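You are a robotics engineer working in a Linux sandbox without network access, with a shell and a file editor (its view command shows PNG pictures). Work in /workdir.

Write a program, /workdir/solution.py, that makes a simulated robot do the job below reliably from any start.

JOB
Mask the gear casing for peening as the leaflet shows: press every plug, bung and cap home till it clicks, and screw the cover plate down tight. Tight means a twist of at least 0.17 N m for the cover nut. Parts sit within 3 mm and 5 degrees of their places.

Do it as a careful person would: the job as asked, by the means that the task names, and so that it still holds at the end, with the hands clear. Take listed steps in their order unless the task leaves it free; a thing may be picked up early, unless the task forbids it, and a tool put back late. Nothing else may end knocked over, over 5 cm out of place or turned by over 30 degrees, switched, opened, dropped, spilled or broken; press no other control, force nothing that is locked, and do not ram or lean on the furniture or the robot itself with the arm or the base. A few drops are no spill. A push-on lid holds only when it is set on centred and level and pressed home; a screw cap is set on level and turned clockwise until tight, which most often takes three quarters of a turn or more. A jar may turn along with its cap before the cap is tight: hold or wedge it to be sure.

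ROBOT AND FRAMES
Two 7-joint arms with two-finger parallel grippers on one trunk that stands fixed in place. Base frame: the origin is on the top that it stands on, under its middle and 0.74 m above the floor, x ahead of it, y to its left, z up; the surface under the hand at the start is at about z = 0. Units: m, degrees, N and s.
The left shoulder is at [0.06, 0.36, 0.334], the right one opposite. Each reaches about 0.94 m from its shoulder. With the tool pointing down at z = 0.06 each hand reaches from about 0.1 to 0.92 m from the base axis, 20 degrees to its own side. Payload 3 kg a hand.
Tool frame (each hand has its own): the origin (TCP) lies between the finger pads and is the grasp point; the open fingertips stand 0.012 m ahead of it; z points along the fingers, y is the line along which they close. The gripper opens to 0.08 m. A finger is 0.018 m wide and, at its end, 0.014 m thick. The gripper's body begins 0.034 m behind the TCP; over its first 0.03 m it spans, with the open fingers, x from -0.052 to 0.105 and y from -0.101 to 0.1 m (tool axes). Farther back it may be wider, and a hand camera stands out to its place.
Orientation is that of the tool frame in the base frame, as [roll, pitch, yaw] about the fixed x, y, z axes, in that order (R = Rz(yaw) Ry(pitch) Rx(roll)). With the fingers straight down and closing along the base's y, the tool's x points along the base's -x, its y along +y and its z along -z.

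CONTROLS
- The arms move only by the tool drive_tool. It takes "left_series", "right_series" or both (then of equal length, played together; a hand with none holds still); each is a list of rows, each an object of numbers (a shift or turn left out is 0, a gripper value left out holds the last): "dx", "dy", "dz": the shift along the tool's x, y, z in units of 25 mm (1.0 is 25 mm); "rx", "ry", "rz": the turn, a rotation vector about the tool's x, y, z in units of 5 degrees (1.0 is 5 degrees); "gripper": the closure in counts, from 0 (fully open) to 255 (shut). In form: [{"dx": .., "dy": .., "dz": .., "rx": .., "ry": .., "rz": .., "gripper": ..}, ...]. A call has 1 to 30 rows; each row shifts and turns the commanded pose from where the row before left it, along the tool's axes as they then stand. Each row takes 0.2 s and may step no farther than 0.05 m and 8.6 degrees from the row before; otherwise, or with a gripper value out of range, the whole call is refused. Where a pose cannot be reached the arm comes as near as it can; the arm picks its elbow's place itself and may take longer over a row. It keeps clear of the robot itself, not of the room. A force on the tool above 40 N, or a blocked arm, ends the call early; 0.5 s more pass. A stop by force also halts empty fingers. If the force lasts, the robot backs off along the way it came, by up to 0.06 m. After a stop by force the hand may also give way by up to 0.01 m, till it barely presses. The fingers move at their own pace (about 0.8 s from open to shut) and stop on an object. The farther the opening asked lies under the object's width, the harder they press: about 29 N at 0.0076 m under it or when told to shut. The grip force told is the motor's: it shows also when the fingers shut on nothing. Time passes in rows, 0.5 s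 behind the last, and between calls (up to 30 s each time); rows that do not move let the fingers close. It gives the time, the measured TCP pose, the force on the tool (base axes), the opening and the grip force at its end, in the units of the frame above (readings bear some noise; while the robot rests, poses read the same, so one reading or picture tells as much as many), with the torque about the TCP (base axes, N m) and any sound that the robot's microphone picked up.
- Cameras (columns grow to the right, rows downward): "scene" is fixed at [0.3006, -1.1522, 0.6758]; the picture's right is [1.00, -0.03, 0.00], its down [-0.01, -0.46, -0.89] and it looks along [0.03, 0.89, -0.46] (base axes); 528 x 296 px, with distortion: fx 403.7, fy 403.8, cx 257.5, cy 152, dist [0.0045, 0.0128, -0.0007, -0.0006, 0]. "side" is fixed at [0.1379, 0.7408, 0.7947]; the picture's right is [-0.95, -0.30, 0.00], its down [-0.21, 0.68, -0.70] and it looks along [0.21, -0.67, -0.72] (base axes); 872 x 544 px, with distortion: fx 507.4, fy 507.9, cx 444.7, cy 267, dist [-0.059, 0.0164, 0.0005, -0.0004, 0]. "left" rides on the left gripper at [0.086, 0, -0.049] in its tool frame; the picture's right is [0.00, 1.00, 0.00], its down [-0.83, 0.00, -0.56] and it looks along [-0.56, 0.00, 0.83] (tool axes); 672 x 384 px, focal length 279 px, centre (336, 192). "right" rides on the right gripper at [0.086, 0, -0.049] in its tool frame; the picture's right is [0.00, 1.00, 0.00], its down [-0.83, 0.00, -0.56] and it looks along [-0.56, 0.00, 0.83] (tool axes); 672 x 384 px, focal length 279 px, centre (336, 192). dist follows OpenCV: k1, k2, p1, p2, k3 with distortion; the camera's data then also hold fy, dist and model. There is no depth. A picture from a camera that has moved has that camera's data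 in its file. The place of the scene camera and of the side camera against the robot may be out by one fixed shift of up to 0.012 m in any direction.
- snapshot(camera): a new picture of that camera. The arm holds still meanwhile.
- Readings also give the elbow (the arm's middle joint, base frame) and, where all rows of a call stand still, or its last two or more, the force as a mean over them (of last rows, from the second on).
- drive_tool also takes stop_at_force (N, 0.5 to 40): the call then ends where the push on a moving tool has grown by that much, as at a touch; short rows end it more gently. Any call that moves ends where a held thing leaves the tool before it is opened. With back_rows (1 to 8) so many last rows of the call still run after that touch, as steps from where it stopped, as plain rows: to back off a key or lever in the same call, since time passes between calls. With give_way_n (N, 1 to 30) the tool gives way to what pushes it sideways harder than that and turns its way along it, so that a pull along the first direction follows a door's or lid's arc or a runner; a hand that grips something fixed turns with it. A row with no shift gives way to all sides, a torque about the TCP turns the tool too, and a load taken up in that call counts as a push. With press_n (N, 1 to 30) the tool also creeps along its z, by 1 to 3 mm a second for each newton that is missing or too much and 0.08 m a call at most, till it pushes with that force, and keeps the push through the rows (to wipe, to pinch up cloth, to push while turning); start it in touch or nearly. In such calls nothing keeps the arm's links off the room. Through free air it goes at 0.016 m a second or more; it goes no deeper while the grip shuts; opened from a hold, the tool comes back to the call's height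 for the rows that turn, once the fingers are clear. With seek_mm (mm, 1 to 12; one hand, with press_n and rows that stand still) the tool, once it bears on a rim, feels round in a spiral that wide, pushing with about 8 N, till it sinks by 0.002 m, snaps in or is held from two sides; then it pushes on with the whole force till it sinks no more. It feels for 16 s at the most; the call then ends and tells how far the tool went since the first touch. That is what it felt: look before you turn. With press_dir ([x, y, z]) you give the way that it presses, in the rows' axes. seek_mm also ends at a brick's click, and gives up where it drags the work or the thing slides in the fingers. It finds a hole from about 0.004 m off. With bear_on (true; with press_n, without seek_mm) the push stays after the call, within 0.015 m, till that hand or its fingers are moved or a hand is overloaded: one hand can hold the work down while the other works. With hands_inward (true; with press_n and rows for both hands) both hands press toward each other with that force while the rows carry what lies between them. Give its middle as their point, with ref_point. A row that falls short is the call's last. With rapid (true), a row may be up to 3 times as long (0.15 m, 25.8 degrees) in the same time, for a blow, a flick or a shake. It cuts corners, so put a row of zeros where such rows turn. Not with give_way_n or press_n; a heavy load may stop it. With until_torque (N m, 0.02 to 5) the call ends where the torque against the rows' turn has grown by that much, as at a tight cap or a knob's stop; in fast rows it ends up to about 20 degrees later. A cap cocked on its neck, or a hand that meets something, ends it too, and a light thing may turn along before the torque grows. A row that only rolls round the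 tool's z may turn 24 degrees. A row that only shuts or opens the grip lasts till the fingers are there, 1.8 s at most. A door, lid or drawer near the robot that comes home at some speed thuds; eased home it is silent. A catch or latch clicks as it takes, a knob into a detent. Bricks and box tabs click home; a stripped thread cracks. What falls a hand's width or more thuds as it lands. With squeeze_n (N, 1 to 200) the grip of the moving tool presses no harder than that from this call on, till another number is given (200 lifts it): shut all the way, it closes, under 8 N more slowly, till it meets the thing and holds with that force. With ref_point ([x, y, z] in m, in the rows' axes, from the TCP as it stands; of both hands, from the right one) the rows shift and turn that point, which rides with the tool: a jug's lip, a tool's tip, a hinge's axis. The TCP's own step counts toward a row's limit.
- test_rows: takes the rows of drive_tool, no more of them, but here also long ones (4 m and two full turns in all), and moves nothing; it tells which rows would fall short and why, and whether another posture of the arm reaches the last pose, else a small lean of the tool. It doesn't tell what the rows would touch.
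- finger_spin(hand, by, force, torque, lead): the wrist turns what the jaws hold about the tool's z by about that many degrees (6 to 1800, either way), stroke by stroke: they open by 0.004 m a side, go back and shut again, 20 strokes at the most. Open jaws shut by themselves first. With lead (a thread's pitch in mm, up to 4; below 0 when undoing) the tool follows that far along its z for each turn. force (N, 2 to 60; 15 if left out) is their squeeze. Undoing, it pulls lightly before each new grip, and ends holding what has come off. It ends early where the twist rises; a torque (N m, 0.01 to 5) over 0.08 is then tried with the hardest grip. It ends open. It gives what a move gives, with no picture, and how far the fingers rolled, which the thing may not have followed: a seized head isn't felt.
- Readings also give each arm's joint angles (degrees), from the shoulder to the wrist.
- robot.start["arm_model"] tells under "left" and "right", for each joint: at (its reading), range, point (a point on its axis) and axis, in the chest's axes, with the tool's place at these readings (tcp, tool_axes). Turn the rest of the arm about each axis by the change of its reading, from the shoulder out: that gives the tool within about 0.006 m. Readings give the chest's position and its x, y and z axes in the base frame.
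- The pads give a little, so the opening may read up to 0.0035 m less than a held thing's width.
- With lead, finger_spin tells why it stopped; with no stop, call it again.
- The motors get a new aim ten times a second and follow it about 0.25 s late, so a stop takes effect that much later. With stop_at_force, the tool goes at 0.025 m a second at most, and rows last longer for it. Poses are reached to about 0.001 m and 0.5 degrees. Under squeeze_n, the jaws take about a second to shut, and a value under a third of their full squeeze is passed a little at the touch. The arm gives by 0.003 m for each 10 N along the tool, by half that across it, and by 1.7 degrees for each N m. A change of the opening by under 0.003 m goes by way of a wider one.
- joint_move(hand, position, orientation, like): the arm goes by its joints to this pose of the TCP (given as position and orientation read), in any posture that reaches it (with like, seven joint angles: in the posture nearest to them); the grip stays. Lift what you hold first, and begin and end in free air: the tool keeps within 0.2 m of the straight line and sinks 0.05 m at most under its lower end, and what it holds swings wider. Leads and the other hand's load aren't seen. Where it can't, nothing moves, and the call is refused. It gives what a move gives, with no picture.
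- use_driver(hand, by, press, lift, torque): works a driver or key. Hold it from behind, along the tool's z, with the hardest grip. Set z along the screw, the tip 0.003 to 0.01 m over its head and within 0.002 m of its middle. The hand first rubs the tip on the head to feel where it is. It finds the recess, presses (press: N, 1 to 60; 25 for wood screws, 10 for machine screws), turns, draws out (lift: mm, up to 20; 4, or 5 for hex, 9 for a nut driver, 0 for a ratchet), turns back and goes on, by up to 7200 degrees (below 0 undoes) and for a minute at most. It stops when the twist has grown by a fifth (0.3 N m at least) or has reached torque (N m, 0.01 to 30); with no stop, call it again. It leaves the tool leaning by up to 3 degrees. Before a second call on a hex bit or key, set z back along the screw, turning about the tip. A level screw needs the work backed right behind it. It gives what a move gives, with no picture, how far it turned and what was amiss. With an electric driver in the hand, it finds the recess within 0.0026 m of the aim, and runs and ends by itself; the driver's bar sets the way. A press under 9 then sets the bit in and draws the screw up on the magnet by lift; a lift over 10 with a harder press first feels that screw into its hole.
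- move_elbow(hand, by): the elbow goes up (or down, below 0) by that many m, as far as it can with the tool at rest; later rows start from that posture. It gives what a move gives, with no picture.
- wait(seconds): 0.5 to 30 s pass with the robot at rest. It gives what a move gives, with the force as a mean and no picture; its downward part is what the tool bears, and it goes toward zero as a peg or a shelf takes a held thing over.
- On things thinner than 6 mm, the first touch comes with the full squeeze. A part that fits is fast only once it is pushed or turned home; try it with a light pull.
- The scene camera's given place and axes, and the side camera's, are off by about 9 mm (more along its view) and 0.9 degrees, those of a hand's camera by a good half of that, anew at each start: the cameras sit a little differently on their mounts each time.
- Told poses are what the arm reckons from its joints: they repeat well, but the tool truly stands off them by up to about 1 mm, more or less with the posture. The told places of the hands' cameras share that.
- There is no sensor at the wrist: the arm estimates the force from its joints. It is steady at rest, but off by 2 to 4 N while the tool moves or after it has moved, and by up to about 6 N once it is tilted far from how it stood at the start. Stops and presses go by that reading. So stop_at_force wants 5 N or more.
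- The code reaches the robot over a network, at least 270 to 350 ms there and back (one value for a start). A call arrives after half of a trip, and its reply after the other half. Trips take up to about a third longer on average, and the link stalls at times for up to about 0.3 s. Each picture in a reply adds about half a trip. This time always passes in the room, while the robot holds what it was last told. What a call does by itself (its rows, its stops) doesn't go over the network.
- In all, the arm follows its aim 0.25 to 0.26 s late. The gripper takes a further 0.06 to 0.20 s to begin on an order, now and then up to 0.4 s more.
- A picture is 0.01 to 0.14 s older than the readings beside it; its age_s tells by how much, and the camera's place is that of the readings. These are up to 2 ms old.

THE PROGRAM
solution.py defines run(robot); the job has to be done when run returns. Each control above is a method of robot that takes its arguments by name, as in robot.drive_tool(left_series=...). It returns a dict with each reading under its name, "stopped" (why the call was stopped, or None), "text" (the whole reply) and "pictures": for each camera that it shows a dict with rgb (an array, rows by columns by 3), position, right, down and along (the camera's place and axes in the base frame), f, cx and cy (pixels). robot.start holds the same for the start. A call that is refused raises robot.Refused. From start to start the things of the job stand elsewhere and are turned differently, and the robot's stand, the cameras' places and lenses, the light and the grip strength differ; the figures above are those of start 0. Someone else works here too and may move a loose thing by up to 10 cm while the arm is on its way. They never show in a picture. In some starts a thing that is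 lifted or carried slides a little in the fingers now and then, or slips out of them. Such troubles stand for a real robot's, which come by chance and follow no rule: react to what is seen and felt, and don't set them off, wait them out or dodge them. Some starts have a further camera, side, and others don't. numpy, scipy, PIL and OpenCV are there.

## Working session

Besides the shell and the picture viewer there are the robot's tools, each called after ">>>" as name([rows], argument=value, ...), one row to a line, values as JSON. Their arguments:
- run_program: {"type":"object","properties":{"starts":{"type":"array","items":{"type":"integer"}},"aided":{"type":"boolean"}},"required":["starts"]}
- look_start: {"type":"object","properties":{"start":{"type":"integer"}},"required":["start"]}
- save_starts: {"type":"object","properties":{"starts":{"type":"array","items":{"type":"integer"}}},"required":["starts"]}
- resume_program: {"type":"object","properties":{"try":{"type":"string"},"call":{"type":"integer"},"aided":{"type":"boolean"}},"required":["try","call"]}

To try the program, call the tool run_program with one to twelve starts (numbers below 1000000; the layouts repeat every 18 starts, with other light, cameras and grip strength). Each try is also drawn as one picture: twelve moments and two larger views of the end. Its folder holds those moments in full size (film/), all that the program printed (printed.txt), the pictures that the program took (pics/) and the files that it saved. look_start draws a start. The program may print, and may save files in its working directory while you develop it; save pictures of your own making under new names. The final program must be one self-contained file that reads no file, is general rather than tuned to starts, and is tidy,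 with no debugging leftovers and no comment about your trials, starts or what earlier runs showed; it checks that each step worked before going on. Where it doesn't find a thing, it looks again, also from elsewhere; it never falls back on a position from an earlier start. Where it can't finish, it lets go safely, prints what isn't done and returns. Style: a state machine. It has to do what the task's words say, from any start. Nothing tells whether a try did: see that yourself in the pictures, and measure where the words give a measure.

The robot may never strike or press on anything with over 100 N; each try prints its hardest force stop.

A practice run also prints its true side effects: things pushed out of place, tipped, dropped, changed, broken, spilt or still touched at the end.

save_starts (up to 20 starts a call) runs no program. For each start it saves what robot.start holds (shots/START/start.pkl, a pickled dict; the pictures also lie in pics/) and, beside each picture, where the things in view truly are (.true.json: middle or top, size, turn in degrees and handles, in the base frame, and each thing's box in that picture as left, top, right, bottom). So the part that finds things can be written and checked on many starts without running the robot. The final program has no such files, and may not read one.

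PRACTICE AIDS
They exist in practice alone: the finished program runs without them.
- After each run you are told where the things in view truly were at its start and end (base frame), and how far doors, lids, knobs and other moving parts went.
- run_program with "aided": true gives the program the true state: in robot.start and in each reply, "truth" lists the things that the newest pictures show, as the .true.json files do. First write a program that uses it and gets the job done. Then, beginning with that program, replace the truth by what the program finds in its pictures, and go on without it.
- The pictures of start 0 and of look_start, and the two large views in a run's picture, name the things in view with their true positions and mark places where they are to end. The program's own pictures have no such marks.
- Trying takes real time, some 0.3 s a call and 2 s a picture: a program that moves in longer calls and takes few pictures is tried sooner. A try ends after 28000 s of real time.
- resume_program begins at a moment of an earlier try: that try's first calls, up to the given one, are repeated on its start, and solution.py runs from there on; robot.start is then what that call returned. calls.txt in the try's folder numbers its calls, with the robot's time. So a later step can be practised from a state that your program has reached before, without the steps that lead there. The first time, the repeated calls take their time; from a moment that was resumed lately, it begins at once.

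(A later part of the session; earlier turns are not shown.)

>>> run_program(starts=[42,43,44,45,46,47,48,49,50,51,52,59], aided=true)

```text
start 42: the program ran to its end; ended at 1201 s after 507 calls; force stops 1, the hardest at 40 N; side effects: none; picture: runs/025_start42/film.png
truly, at the start (base frame, m): cover plate middle [0.443, -0.296, 0.009], turned 12.0 degrees; small plug middle [0.202, 0.241, 0.017], turned -63.0 degrees; small plug middle [0.345, 0.258, 0.029], turned -7.0 degrees; small plug middle [0.461, 0.34, 0.017], turned -141.0 degrees; small plug middle [0.465, 0.007, 0.017], turned 145.0 degrees; small plug middle [0.271, 0.292, 0.029], turned -113.0 degrees; small plug middle [0.487, 0.088, 0.017], turned 83.0 degrees; wide plug middle [0.404, 0.27, 0.029], turned 41.0 degrees; wide plug middle [0.413, 0.143, 0.017], turned 30.0 degrees; large bung middle [0.498, -0.198, 0.017], turned -178.0 degrees; small bung middle [0.194, -0.33, 0.017], turned 85.0 degrees; stud cap middle [0.129, -0.196, 0.011], turned -140.0 degrees; stud cap middle [0.458, -0.417, 0.015], turned 113.0 degrees; stud cap middle [0.264, -0.422, 0.015], turned -88.0 degrees; stud cap middle [0.374, -0.212, 0.011], turned 84.0 degrees; cover nut middle [0.577, -0.268, 0.008], turned 66.0 degrees
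truly, at the end (base frame, m): cover plate middle [0.341, -0.124, 0.067], turned 90.0 degrees; small plug middle [0.266, -0.01, 0.069], turned -109.0 degrees; small plug middle [0.267, -0.158, 0.069], turned -115.0 degrees; small plug middle [0.413, -0.158, 0.069], turned 115.0 degrees; small plug middle [0.268, 0.096, 0.069], turned 161.0 degrees; small plug middle [0.412, 0.096, 0.069], turned 172.0 degrees; small plug middle [0.414, -0.01, 0.069], turned 71.0 degrees; wide plug middle [0.363, 0.096, 0.069], turned 56.0 degrees; wide plug middle [0.317, 0.096, 0.069], turned -29.0 degrees; large bung middle [0.34, 0.036, 0.069], turned -163.0 degrees; small bung middle [0.34, -0.044, 0.069], turned 40.0 degrees; stud cap middle [0.27, 0.043, 0.067], turned 147.0 degrees; stud cap middle [0.41, -0.068, 0.067], turned 128.0 degrees; stud cap middle [0.41, 0.043, 0.067], turned 6.0 degrees; stud cap middle [0.27, -0.068, 0.067], turned 126.0 degrees; cover nut middle [0.374, -0.124, 0.079], turned 113.0 degrees
[127] The cover plate doesn't lie as planned.
[1201] The casing is masked.
tilts

start 43: the program ran to its end; ended at 1251 s after 518 calls; force stops 1, the hardest at 40 N; side effects: none; picture: runs/025_start43/film.png
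truly, at the start (base frame, m): cover plate middle [0.304, -0.246, 0.009], turned -105.0 degrees; small plug middle [0.316, 0.481, 0.017], turned -165.0 degrees; small plug middle [0.201, 0.199, 0.008], turned 93.0 degrees; small plug middle [0.512, 0.08, 0.017], turned -152.0 degrees; small plug middle [0.487, 0.22, 0.017], turned -155.0 degrees; small plug middle [0.338, 0.347, 0.02], turned -143.0 degrees; small plug middle [0.246, 0.278, 0.017], turned -66.0 degrees; wide plug middle [0.428, 0.294, 0.029], turned -150.0 degrees; wide plug middle [0.499, 0.29, 0.017], turned 149.0 degrees; large bung middle [0.497, -0.014, 0.017], turned -88.0 degrees; small bung middle [0.554, -0.289, 0.017], turned -137.0 degrees; stud cap middle [0.532, -0.221, 0.011], turned -16.0 degrees; stud cap middle [0.144, -0.118, 0.011], turned 67.0 degrees; stud cap middle [0.258, -0.31, 0.015], turned -171.0 degrees; stud cap middle [0.443, -0.319, 0.015], turned -70.0 degrees; cover nut middle [0.171, -0.032, 0.008], turned -124.0 degrees
truly, at the end (base frame, m): cover plate middle [0.341, -0.023, 0.067], turned -90.0 degrees; small plug middle [0.413, -0.058, 0.069], turned 120.0 degrees; small plug middle [0.266, 0.09, 0.069], turned -161.0 degrees; small plug middle [0.414, 0.09, 0.069], turned -151.0 degrees; small plug middle [0.268, 0.196, 0.069], turned -140.0 degrees; small plug middle [0.267, -0.058, 0.069], turned -41.0 degrees; small plug middle [0.412, 0.196, 0.069], turned -141.0 degrees; wide plug middle [0.363, 0.196, 0.069], turned -149.0 degrees; wide plug middle [0.317, 0.196, 0.069], turned 180.0 degrees; large bung middle [0.34, 0.136, 0.069], turned -118.0 degrees; small bung middle [0.34, 0.056, 0.069], turned -137.0 degrees; stud cap middle [0.27, 0.143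, 0.067], turned -14.0 degrees; stud cap middle [0.27, 0.032, 0.067], turned 101.0 degrees; stud cap middle [0.41, 0.143, 0.067], turned -111.0 degrees; stud cap middle [0.41, 0.032, 0.067], turned -64.0 degrees; cover nut middle [0.306, -0.024, 0.079], turned -167.0 degrees
[142] The cover plate has left the fingers.
[1250] The casing is masked.
tilts

start 44: the program ran to its end; ended at 983 s after 438 calls; force stops 0; side effects: none; picture: runs/025_start44/film.png
truly, at the start (base frame, m): cover plate middle [0.299, -0.302, 0.009], turned -160.0 degrees; small plug middle [0.385, 0.287, 0.029], turned 1.0 degrees; small plug middle [0.209, 0.275, 0.017], turned 88.0 degrees; small plug middle [0.508, 0.303, 0.017], turned -99.0 degrees; small plug middle [0.386, 0.245, 0.017], turned -163.0 degrees; small plug middle [0.511, 0.115, 0.017], turned -144.0 degrees; small plug middle [0.249, 0.477, 0.017], turned 104.0 degrees; wide plug middle [0.496, 0.208, 0.017], turned 126.0 degrees; wide plug middle [0.494, 0.395, 0.017], turned -167.0 degrees; large bung middle [0.392, -0.177, 0.021], turned -17.0 degrees; small bung middle [0.183, 0.061, 0.017], turned -9.0 degrees; stud cap middle [0.176, -0.119, 0.011], turned 178.0 degrees; stud cap middle [0.375, -0.409, 0.011], turned -71.0 degrees; stud cap middle [0.133, -0.246, 0.011], turned -175.0 degrees; stud cap middle [0.51, -0.139, 0.011], turned -32.0 degrees; cover nut middle [0.225, -0.315, 0.01], turned -66.0 degrees
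truly, at the end (base frame, m): cover plate middle [0.339, -0.023, 0.067], turned -90.0 degrees; small plug middle [0.412, 0.196, 0.069], turned -14.0 degrees; small plug middle [0.268, 0.196, 0.069], turned 13.0 degrees; small plug middle [0.413, -0.058, 0.069], turned -144.0 degrees; small plug middle [0.266, 0.09, 0.069], turned 152.0 degrees; small plug middle [0.414, 0.09, 0.069], turned -159.0 degrees; small plug middle [0.267, -0.058, 0.069], turned -31.0 degrees; wide plug middle [0.317, 0.196, 0.069], turned 126.0 degrees; wide plug middle [0.363, 0.196, 0.069], turned 148.0 degrees; large bung middle [0.34, 0.136, 0.069], turned -47.0 degrees; small bung middle [0.34, 0.056, 0.069], turned -38.0 degrees; stud cap middle [0.41, 0.032, 0.067], turned -92.0 degrees; stud cap middle [0.27, 0.143, 0.067], turned 19.0 degrees; stud cap middle [0.27, 0.032, 0.067], turned 64.0 degrees; stud cap middle [0.41, 0.143, 0.067], turned -45.0 degrees; cover nut middle [0.306, -0.024, 0.079], turned -133.0 degrees
[456] The small bung doesn't lie as planned.
[983] The casing is masked.
tilts

start 45: the program ran to its end; ended at 1203 s after 498 calls; force stops 0; side effects: none; picture: runs/025_start45/film.png
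truly, at the start (base frame, m): cover plate middle [0.298, -0.1, 0.009], turned 6.0 degrees; small plug middle [0.413, 0.36, 0.017], turned -35.0 degrees; small plug middle [0.235, 0.233, 0.027], turned -113.0 degrees; small plug middle [0.213, 0.296, 0.017], turned -141.0 degrees; small plug middle [0.45, 0.545, 0.017], turned 37.0 degrees; small plug middle [0.484, 0.412, 0.017], turned 29.0 degrees; small plug middle [0.508, 0.109, 0.017], turned 62.0 degrees; wide plug middle [0.383, 0.569, 0.017], turned 119.0 degrees; wide plug middle [0.255, 0.487, 0.017], turned 13.0 degrees; large bung middle [0.401, -0.334, 0.017], turned 11.0 degrees; small bung middle [0.33, -0.2, 0.021], turned -94.0 degrees; stud cap middle [0.171, -0.191, 0.011], turned 60.0 degrees; stud cap middle [0.17, -0.131, 0.011], turned 67.0 degrees; stud cap middle [0.389, -0.196, 0.015], turned -95.0 degrees; stud cap middle [0.593, -0.131, 0.011], turned -11.0 degrees; cover nut middle [0.181, 0.068, 0.008], turned -149.0 degrees
truly, at the end (base frame, m): cover plate middle [0.34, 0.077, 0.067], turned -90.0 degrees; small plug middle [0.412, 0.296, 0.069], turned -65.0 degrees; small plug middle [0.266, 0.19, 0.069], turned -114.0 degrees; small plug middle [0.414, 0.19, 0.069], turned 130.0 degrees; small plug middle [0.268, 0.296, 0.069], turned -8.0 degrees; small plug middle [0.267, 0.042, 0.069], turned -1.0 degrees; small plug middle [0.413, 0.042, 0.069], turned 47.0 degrees; wide plug middle [0.317, 0.296, 0.069], turned 59.0 degrees; wide plug middle [0.363, 0.296, 0.069], turned 13.0 degrees; large bung middle [0.34, 0.236, 0.069], turned -4.0 degrees; small bung middle [0.34, 0.156, 0.069], turned -80.0 degrees; stud cap middle [0.41, 0.132, 0.067], turned 75.0 degrees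; stud cap middle [0.27, 0.132, 0.067], turned 127.0 degrees; stud cap middle [0.41, 0.243, 0.067], turned 57.0 degrees; stud cap middle [0.27, 0.243, 0.067], turned 6.0 degrees; cover nut middle [0.374, 0.076, 0.079], turned 152.0 degrees
[115] The cover plate doesn't lie as planned.
[1203] The casing is masked.
tilts smallpl:2

start 46: the program ran to its end; ended at 1302 s after 537 calls; force stops 0; side effects: none; picture: runs/025_start46/film.png
truly, at the start (base frame, m): cover plate middle [0.285, -0.292, 0.009], turned 179.0 degrees; small plug middle [0.465, 0.294, 0.017], turned -8.0 degrees; small plug middle [0.499, 0.232, 0.017], turned 176.0 degrees; small plug middle [0.464, 0.211, 0.017], turned -11.0 degrees; small plug middle [0.449, 0.441, 0.017], turned 166.0 degrees; small plug middle [0.327, 0.483, 0.017], turned 135.0 degrees; small plug middle [0.199, 0.293, 0.017], turned 120.0 degrees; wide plug middle [0.479, 0.048, 0.017], turned -116.0 degrees; wide plug middle [0.238, 0.437, 0.011], turned -100.0 degrees; large bung middle [0.542, -0.234, 0.017], turned -155.0 degrees; small bung middle [0.221, -0.194, 0.017], turned -101.0 degrees; stud cap middle [0.383, -0.309, 0.015], turned 0.0 degrees; stud cap middle [0.473, -0.256, 0.015], turned -155.0 degrees; stud cap middle [0.534, -0.306, 0.011], turned -144.0 degrees; stud cap middle [0.09, -0.049, 0.011], turned -118.0 degrees; cover nut middle [0.43, -0.443, 0.008], turned 79.0 degrees
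truly, at the end (base frame, m): cover plate middle [0.339, -0.023, 0.067], turned -90.0 degrees; small plug middle [0.413, -0.058, 0.069], turned -8.0 degrees; small plug middle [0.412, 0.196, 0.069], turned 175.0 degrees; small plug middle [0.268, 0.196, 0.069], turned -41.0 degrees; small plug middle [0.267, -0.058, 0.069], turned 106.0 degrees; small plug middle [0.266, 0.09, 0.069], turned 76.0 degrees; small plug middle [0.414, 0.09, 0.069], turned 105.0 degrees; wide plug middle [0.363, 0.196, 0.069], turned 27.0 degrees; wide plug middle [0.317, 0.196, 0.069], turned -27.0 degrees; large bung middle [0.34, 0.136, 0.069], turned 175.0 degrees; small bung middle [0.34, 0.056, 0.069], turned -101.0 degrees; stud cap middle [0.27, 0.143, 0.067], turned 61.0 degrees; stud cap middle [0.41, 0.143, 0.067], turned -155.0 degrees; stud cap middle [0.41, 0.032, 0.067], turned -128.0 degrees; stud cap middle [0.27, 0.032, 0.067], turned 153.0 degrees; cover nut middle [0.374, -0.024, 0.079], turned 69.0 degrees
[584] The wide plug doesn't lie as planned.
[643] The fingers didn't get the wide plug.
[1302] The casing is masked.
tilts

start 47: the program ran to its end; ended at 1326 s after 532 calls; force stops 0; side effects: none; picture: runs/025_start47/film.png
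truly, at the start (base frame, m): cover plate middle [0.292, -0.315, 0.009], turned 0.0 degrees; small plug middle [0.495, 0.253, 0.017], turned 163.0 degrees; small plug middle [0.428, 0.345, 0.008], turned -17.0 degrees; small plug middle [0.302, 0.365, 0.017], turned -47.0 degrees; small plug middle [0.368, 0.39, 0.017], turned 48.0 degrees; small plug middle [0.276, 0.255, 0.012], turned -73.0 degrees; small plug middle [0.359, 0.154, 0.017], turned 165.0 degrees; wide plug middle [0.47, 0.139, 0.017], turned 6.0 degrees; wide plug middle [0.46, 0.27, 0.011], turned 90.0 degrees; large bung middle [0.501, -0.155, 0.017], turned -93.0 degrees; small bung middle [0.58, -0.299, 0.017], turned -178.0 degrees; stud cap middle [0.492, 0.044, 0.011], turned -119.0 degrees; stud cap middle [0.17, -0.08, 0.011], turned 52.0 degrees; stud cap middle [0.356, -0.319, 0.015], turned -119.0 degrees; stud cap middle [0.227, -0.417, 0.011], turned 112.0 degrees; cover nut middle [0.44, -0.421, 0.012], turned 170.0 degrees
truly, at the end (base frame, m): cover plate middle [0.339, -0.123, 0.067], turned 90.0 degrees; small plug middle [0.413, -0.158, 0.069], turned 179.0 degrees; small plug middle [0.412, 0.096, 0.069], turned 94.0 degrees; small plug middle [0.268, 0.096, 0.069], turned -92.0 degrees; small plug middle [0.266, -0.01, 0.069], turned 3.0 degrees; small plug middle [0.267, -0.158, 0.069], turned 5.0 degrees; small plug middle [0.414, -0.01, 0.069], turned 105.0 degrees; wide plug middle [0.317, 0.096, 0.069], turned 6.0 degrees; wide plug middle [0.363, 0.096, 0.069], turned -79.0 degrees; large bung middle [0.34, 0.036, 0.069], turned -63.0 degrees; small bung middle [0.34, -0.044, 0.069], turned -148.0 degrees; stud cap middle [0.27, -0.068, 0.067], turned -105.0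 degrees; stud cap middle [0.41, -0.068, 0.067], turned 67.0 degrees; stud cap middle [0.41, 0.043, 0.067], turned -118.0 degrees; stud cap middle [0.27, 0.043, 0.067], turned -157.0 degrees; cover nut middle [0.374, -0.124, 0.079], turned 157.0 degrees
[493] The small bung doesn't lie as planned.
[1326] The casing is masked.
tilts smallpl:2

start 48: the program ran to its end; ended at 1185 s after 486 calls; force stops 0; side effects: none; picture: runs/025_start48/film.png
truly, at the start (base frame, m): cover plate middle [0.257, -0.244, 0.009], turned -2.0 degrees; small plug middle [0.217, 0.337, 0.017], turned -34.0 degrees; small plug middle [0.413, 0.074, 0.017], turned 34.0 degrees; small plug middle [0.331, 0.218, 0.017], turned 106.0 degrees; small plug middle [0.346, 0.311, 0.029], turned -144.0 degrees; small plug middle [0.325, 0.43, 0.008], turned 40.0 degrees; small plug middle [0.396, 0.402, 0.029], turned -106.0 degrees; wide plug middle [0.234, 0.405, 0.017], turned 109.0 degrees; wide plug middle [0.181, 0.015, 0.027], turned 83.0 degrees; large bung middle [0.441, -0.099, 0.017], turned -96.0 degrees; small bung middle [0.421, -0.26, 0.021], turned -158.0 degrees; stud cap middle [0.136, -0.264, 0.011], turned -129.0 degrees; stud cap middle [0.182, -0.183, 0.007], turned -85.0 degrees; stud cap middle [0.505, -0.229, 0.011], turned 51.0 degrees; stud cap middle [0.512, -0.333, 0.011], turned 175.0 degrees; cover nut middle [0.34, -0.378, 0.012], turned -106.0 degrees
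truly, at the end (base frame, m): cover plate middle [0.29, -0.073, 0.067], turned 90.0 degrees; small plug middle [0.362, 0.146, 0.069], turned -35.0 degrees; small plug middle [0.218, 0.146, 0.069], turned 34.0 degrees; small plug middle [0.216, 0.04, 0.069], turned 76.0 degrees; small plug middle [0.363, -0.108, 0.069], turned 125.0 degrees; small plug middle [0.364, 0.04, 0.069], turned -18.0 degrees; small plug middle [0.217, -0.108, 0.069], turned -137.0 degrees; wide plug middle [0.313, 0.146, 0.069], turned 169.0 degrees; wide plug middle [0.267, 0.146, 0.069], turned 83.0 degrees; large bung middle [0.29, 0.086, 0.069], turned -96.0 degrees; small bung middle [0.29, 0.006, 0.069], turned 142.0 degrees; stud cap middle [0.22, -0.018, 0.067], turned -84.0 degrees; stud cap middle [0.22, 0.093, 0.067], turned -162.0 degrees; stud cap middle [0.36, -0.018, 0.067], turned 143.0 degrees; stud cap middle [0.36, 0.093, 0.067], turned -141.0 degrees; cover nut middle [0.256, -0.074, 0.079], turned -178.0 degrees
[680] The stud cap doesn't lie as planned.
[1185] The casing is masked.
tilts smallpl:2

start 49: the program ran to its end; ended at 1239 s after 505 calls; force stops 1, the hardest at 40 N; side effects: none; picture: runs/025_start49/film.png
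truly, at the start (base frame, m): cover plate middle [0.161, 0.126, 0.005], turned 177.0 degrees; small plug middle [0.514, 0.335, 0.017], turned -27.0 degrees; small plug middle [0.234, 0.406, 0.017], turned -82.0 degrees; small plug middle [0.485, 0.287, 0.017], turned -82.0 degrees; small plug middle [0.312, 0.586, 0.017], turned 117.0 degrees; small plug middle [0.506, 0.475, 0.017], turned 38.0 degrees; small plug middle [0.27, 0.498, 0.017], turned 124.0 degrees; wide plug middle [0.202, 0.276, 0.017], turned -61.0 degrees; wide plug middle [0.4, 0.356, 0.017], turned 28.0 degrees; large bung middle [0.498, 0.105, 0.017], turned 165.0 degrees; small bung middle [0.149, -0.066, 0.017], turned 50.0 degrees; stud cap middle [0.58, 0.001, 0.011], turned -45.0 degrees; stud cap middle [0.509, -0.233, 0.007], turned 93.0 degrees; stud cap middle [0.507, 0.015, 0.011], turned 102.0 degrees; stud cap middle [0.344, -0.13, 0.015], turned -29.0 degrees; cover nut middle [0.393, -0.328, 0.008], turned 70.0 degrees
truly, at the end (base frame, m): cover plate middle [0.339, 0.075, 0.067], turned 90.0 degrees; small plug middle [0.413, 0.042, 0.069], turned -87.0 degrees; small plug middle [0.412, 0.296, 0.069], turned -127.0 degrees; small plug middle [0.414, 0.19, 0.069], turned -52.0 degrees; small plug middle [0.268, 0.296, 0.069], turned 28.0 degrees; small plug middle [0.267, 0.042, 0.069], turned 23.0 degrees; small plug middle [0.266, 0.19, 0.069], turned 38.0 degrees; wide plug middle [0.317, 0.296, 0.069], turned -76.0 degrees; wide plug middle [0.363, 0.296, 0.069], turned 12.0 degrees; large bung middle [0.34, 0.236, 0.069], turned 150.0 degrees; small bung middle [0.34, 0.156, 0.069], turned 64.0 degrees; stud cap middle [0.27, 0.243, 0.067], turned -60.0 degrees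; stud cap middle [0.41, 0.132, 0.067], turned -153.0 degrees; stud cap middle [0.41, 0.243, 0.067], turned 102.0 degrees; stud cap middle [0.27, 0.132, 0.067], turned -31.0 degrees; cover nut middle [0.306, 0.076, 0.079], turned -49.0 degrees
[273] The cover nut doesn't lie as planned.
[1239] The casing is masked.
tilts

start 50: the program ran to its end; ended at 1119 s after 471 calls; force stops 1, the hardest at 40 N; side effects: none; picture: runs/025_start50/film.png
truly, at the start (base frame, m): cover plate middle [0.35, -0.093, 0.009], turned -94.0 degrees; small plug middle [0.448, 0.297, 0.027], turned -146.0 degrees; small plug middle [0.354, 0.345, 0.017], turned -40.0 degrees; small plug middle [0.237, 0.147, 0.027], turned -173.0 degrees; small plug middle [0.396, 0.328, 0.027], turned -90.0 degrees; small plug middle [0.202, 0.404, 0.017], turned 127.0 degrees; small plug middle [0.209, 0.228, 0.008], turned 71.0 degrees; wide plug middle [0.26, 0.433, 0.029], turned 71.0 degrees; wide plug middle [0.464, 0.529, 0.017], turned 43.0 degrees; large bung middle [0.478, 0.141, 0.017], turned 172.0 degrees; small bung middle [0.535, -0.159, 0.017], turned -40.0 degrees; stud cap middle [0.206, 0.08, 0.011], turned -36.0 degrees; stud cap middle [0.213, -0.259, 0.011], turned 157.0 degrees; stud cap middle [0.103, -0.034, 0.011], turned -103.0 degrees; stud cap middle [0.163, 0.036, 0.011], turned 160.0 degrees; cover nut middle [0.349, -0.303, 0.008], turned -141.0 degrees
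truly, at the end (base frame, m): cover plate middle [0.34, 0.077, 0.067], turned -90.0 degrees; small plug middle [0.266, 0.19, 0.069], turned 169.0 degrees; small plug middle [0.268, 0.296, 0.069], turned -70.0 degrees; small plug middle [0.413, 0.042, 0.069], turned -170.0 degrees; small plug middle [0.414, 0.19, 0.069], turned -150.0 degrees; small plug middle [0.412, 0.296, 0.069], turned 82.0 degrees; small plug middle [0.267, 0.042, 0.069], turned -98.0 degrees; wide plug middle [0.363, 0.296, 0.069], turned 57.0 degrees; wide plug middle [0.317, 0.296, 0.069], turned -2.0 degrees; large bung middle [0.34, 0.236, 0.069], turned -172.0 degrees; small bung middle [0.34, 0.156, 0.069], turned -57.0 degrees; stud cap middle [0.27, 0.132, 0.067], turned -36.0 degrees; stud cap middle [0.41, 0.132, 0.067], turned -113.0 degrees; stud cap middle [0.41, 0.243, 0.067], turned -94.0 degrees; stud cap middle [0.27, 0.243, 0.067], turned 113.0 degrees; cover nut middle [0.306, 0.076, 0.079], turned 144.0 degrees
[458] The small bung doesn't lie as planned.
[1119] The casing is masked.
tilts

start 51: the program ran to its end; ended at 1794 s after 868 calls; force stops 10, the hardest at 55 N; side effects: none; picture: runs/025_start51/film.png
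truly, at the start (base frame, m): cover plate middle [0.292, -0.215, 0.009], turned 0.0 degrees; small plug middle [0.473, 0.33, 0.017], turned 79.0 degrees; small plug middle [0.218, 0.169, 0.017], turned 99.0 degrees; small plug middle [0.259, 0.293, 0.017], turned 75.0 degrees; small plug middle [0.272, 0.486, 0.017], turned -139.0 degrees; small plug middle [0.262, 0.416, 0.017], turned -68.0 degrees; small plug middle [0.206, 0.214, 0.017], turned 94.0 degrees; wide plug middle [0.363, 0.483, 0.017], turned -60.0 degrees; wide plug middle [0.485, 0.087, 0.017], turned -131.0 degrees; large bung middle [0.497, 0.005, 0.017], turned -96.0 degrees; small bung middle [0.277, -0.315, 0.021], turned -134.0 degrees; stud cap middle [0.354, -0.224, 0.015], turned -107.0 degrees; stud cap middle [0.272, -0.121, 0.007], turned 169.0 degrees; stud cap middle [0.165, -0.208, 0.011], turned -150.0 degrees; stud cap middle [0.529, -0.361, 0.011], turned 91.0 degrees; cover nut middle [0.603, -0.23, 0.008], turned -174.0 degrees
truly, at the end (base frame, m): cover plate middle [0.339, -0.024, 0.067], turned 90.0 degrees; small plug middle [0.413, -0.058, 0.069], turned 34.0 degrees; small plug middle [0.414, 0.09, 0.069], turned 84.0 degrees; small plug middle [0.412, 0.196, 0.069], turned 0.0 degrees; small plug middle [0.266, 0.09, 0.069], turned 131.0 degrees; small plug middle [0.267, -0.058, 0.069], turned 157.0 degrees; small plug middle [0.268, 0.196, 0.069], turned 94.0 degrees; wide plug middle [0.363, 0.196, 0.069], turned -76.0 degrees; wide plug middle [0.317, 0.196, 0.069], turned -130.0 degrees; large bung middle [0.34, 0.136, 0.069], turned -96.0 degrees; small bung middle [0.34, 0.056, 0.069], turned -72.0 degrees; stud cap middle [0.27, 0.032, 0.067], turned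 -107.0 degrees; stud cap middle [0.27, 0.143, 0.067], turned 115.0 degrees; stud cap middle [0.41, 0.032, 0.067], turned -63.0 degrees; stud cap middle [0.41, 0.143, 0.067], turned 108.0 degrees; cover nut middle [0.374, -0.024, 0.085], turned -165.0 degrees
[200] The cover nut didn't stay on its seat.
[290] The cover nut has left the fingers.
[522] The cover nut has left the fingers.
[602] The cover nut has left the fingers.
[688] The cover nut has left the fingers.
[766] The cover nut has left the fingers.
[850] The cover nut has left the fingers.
[928] The cover nut has left the fingers.
[1010] The cover nut has left the fingers.
[1095] The cover nut has left the fingers.
[1794] Not done: cover nut.
tilts smallpl:2

start 52: the program ran to its end; ended at 1327 s after 608 calls; force stops 0; side effects: none; picture: runs/025_start52/film.png
truly, at the start (base frame, m): cover plate middle [0.292, -0.165, 0.009], turned 0.0 degrees; small plug middle [0.222, 0.291, 0.017], turned -170.0 degrees; small plug middle [0.217, 0.435, 0.017], turned 98.0 degrees; small plug middle [0.473, 0.261, 0.017], turned -146.0 degrees; small plug middle [0.238, 0.33, 0.017], turned -24.0 degrees; small plug middle [0.21, 0.169, 0.008], turned 92.0 degrees; small plug middle [0.314, 0.304, 0.017], turned 43.0 degrees; wide plug middle [0.398, 0.313, 0.017], turned 81.0 degrees; wide plug middle [0.241, 0.406, 0.011], turned 90.0 degrees; large bung middle [0.432, -0.138, 0.021], turned -90.0 degrees; small bung middle [0.397, -0.294, 0.021], turned -54.0 degrees; stud cap middle [0.172, 0.12, 0.011], turned -52.0 degrees; stud cap middle [0.507, 0.003, 0.011], turned 46.0 degrees; stud cap middle [0.183, 0.01, 0.011], turned -70.0 degrees; stud cap middle [0.511, -0.106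, 0.007], turned 88.0 degrees; cover nut middle [0.35, -0.168, 0.012], turned 98.0 degrees
truly, at the end (base frame, m): cover plate middle [0.341, 0.027, 0.067], turned 90.0 degrees; small plug middle [0.266, 0.14, 0.069], turned 130.0 degrees; small plug middle [0.267, -0.008, 0.069], turned -22.0 degrees; small plug middle [0.414, 0.14, 0.069], turned -130.0 degrees; small plug middle [0.412, 0.246, 0.069], turned -68.0 degrees; small plug middle [0.413, -0.008, 0.069], turned 68.0 degrees; small plug middle [0.268, 0.246, 0.069], turned -17.0 degrees; wide plug middle [0.317, 0.246, 0.069], turned 36.0 degrees; wide plug middle [0.363, 0.246, 0.069], turned 101.0 degrees; large bung middle [0.34, 0.186, 0.069], turned -150.0 degrees; small bung middle [0.34, 0.106, 0.069], turned -99.0 degrees; stud cap middle [0.27, 0.082, 0.067], turned -67.0 degrees; stud cap middle [0.41, 0.193, 0.067], turned 62.0 degrees; stud cap middle [0.41, 0.082, 0.069], turned -98.0 degrees; stud cap middle [0.27, 0.193, 0.067], turned 167.0 degrees; cover nut middle [0.374, 0.026, 0.079], turned 71.0 degrees
[119] The cover plate doesn't lie as planned.
[1327] The casing is masked.
tilts

start 59: the program ran to its end; ended at 1647 s after 653 calls; force stops 0; side effects: none; picture: runs/025_start59/film.png
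truly, at the start (base frame, m): cover plate middle [0.305, -0.117, 0.009], turned 1.0 degrees; small plug middle [0.44, 0.529, 0.017], turned -73.0 degrees; small plug middle [0.218, 0.268, 0.01], turned -72.0 degrees; small plug middle [0.27, 0.589, 0.017], turned 127.0 degrees; small plug middle [0.237, 0.506, 0.017], turned 18.0 degrees; small plug middle [0.202, 0.34, 0.017], turned 178.0 degrees; small plug middle [0.17, 0.263, 0.008], turned 97.0 degrees; wide plug middle [0.482, 0.497, 0.017], turned 167.0 degrees; wide plug middle [0.472, 0.351, 0.011], turned 152.0 degrees; large bung middle [0.165, 0.005, 0.017], turned 97.0 degrees; small bung middle [0.444, -0.196, 0.021], turned 91.0 degrees; stud cap middle [0.146, -0.089, 0.011], turned -103.0 degrees; stud cap middle [0.512, 0.024, 0.011], turned -79.0 degrees; stud cap middle [0.466, 0.256, 0.011], turned 19.0 degrees; stud cap middle [0.294, -0.249, 0.015], turned 26.0 degrees; cover nut middle [0.394, -0.302, 0.008], turned 69.0 degrees
truly, at the end (base frame, m): cover plate middle [0.339, 0.077, 0.067], turned 90.0 degrees; small plug middle [0.413, 0.042, 0.069], turned -162.0 degrees; small plug middle [0.267, 0.042, 0.069], turned 166.0 degrees; small plug middle [0.414, 0.19, 0.069], turned 51.0 degrees; small plug middle [0.412, 0.296, 0.069], turned -28.0 degrees; small plug middle [0.266, 0.19, 0.069], turned -167.0 degrees; small plug middle [0.268, 0.296, 0.069], turned 153.0 degrees; wide plug middle [0.363, 0.296, 0.069], turned 138.0 degrees; wide plug middle [0.317, 0.296, 0.069], turned -94.0 degrees; large bung middle [0.34, 0.236, 0.069], turned 22.0 degrees; small bung middle [0.34, 0.156, 0.069], turned 91.0 degrees; stud cap middle [0.27, 0.132, 0.067], turned -42.0 degrees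; stud cap middle [0.27, 0.243, 0.067], turned -78.0 degrees; stud cap middle [0.41, 0.243, 0.067], turned -41.0 degrees; stud cap middle [0.41, 0.132, 0.067], turned 116.0 degrees; cover nut middle [0.374, 0.076, 0.079], turned 34.0 degrees
[168] The cover nut has left the fingers.
[552] The cover nut has left the fingers.
[1647] The casing is masked.
tilts smallpl:2
```

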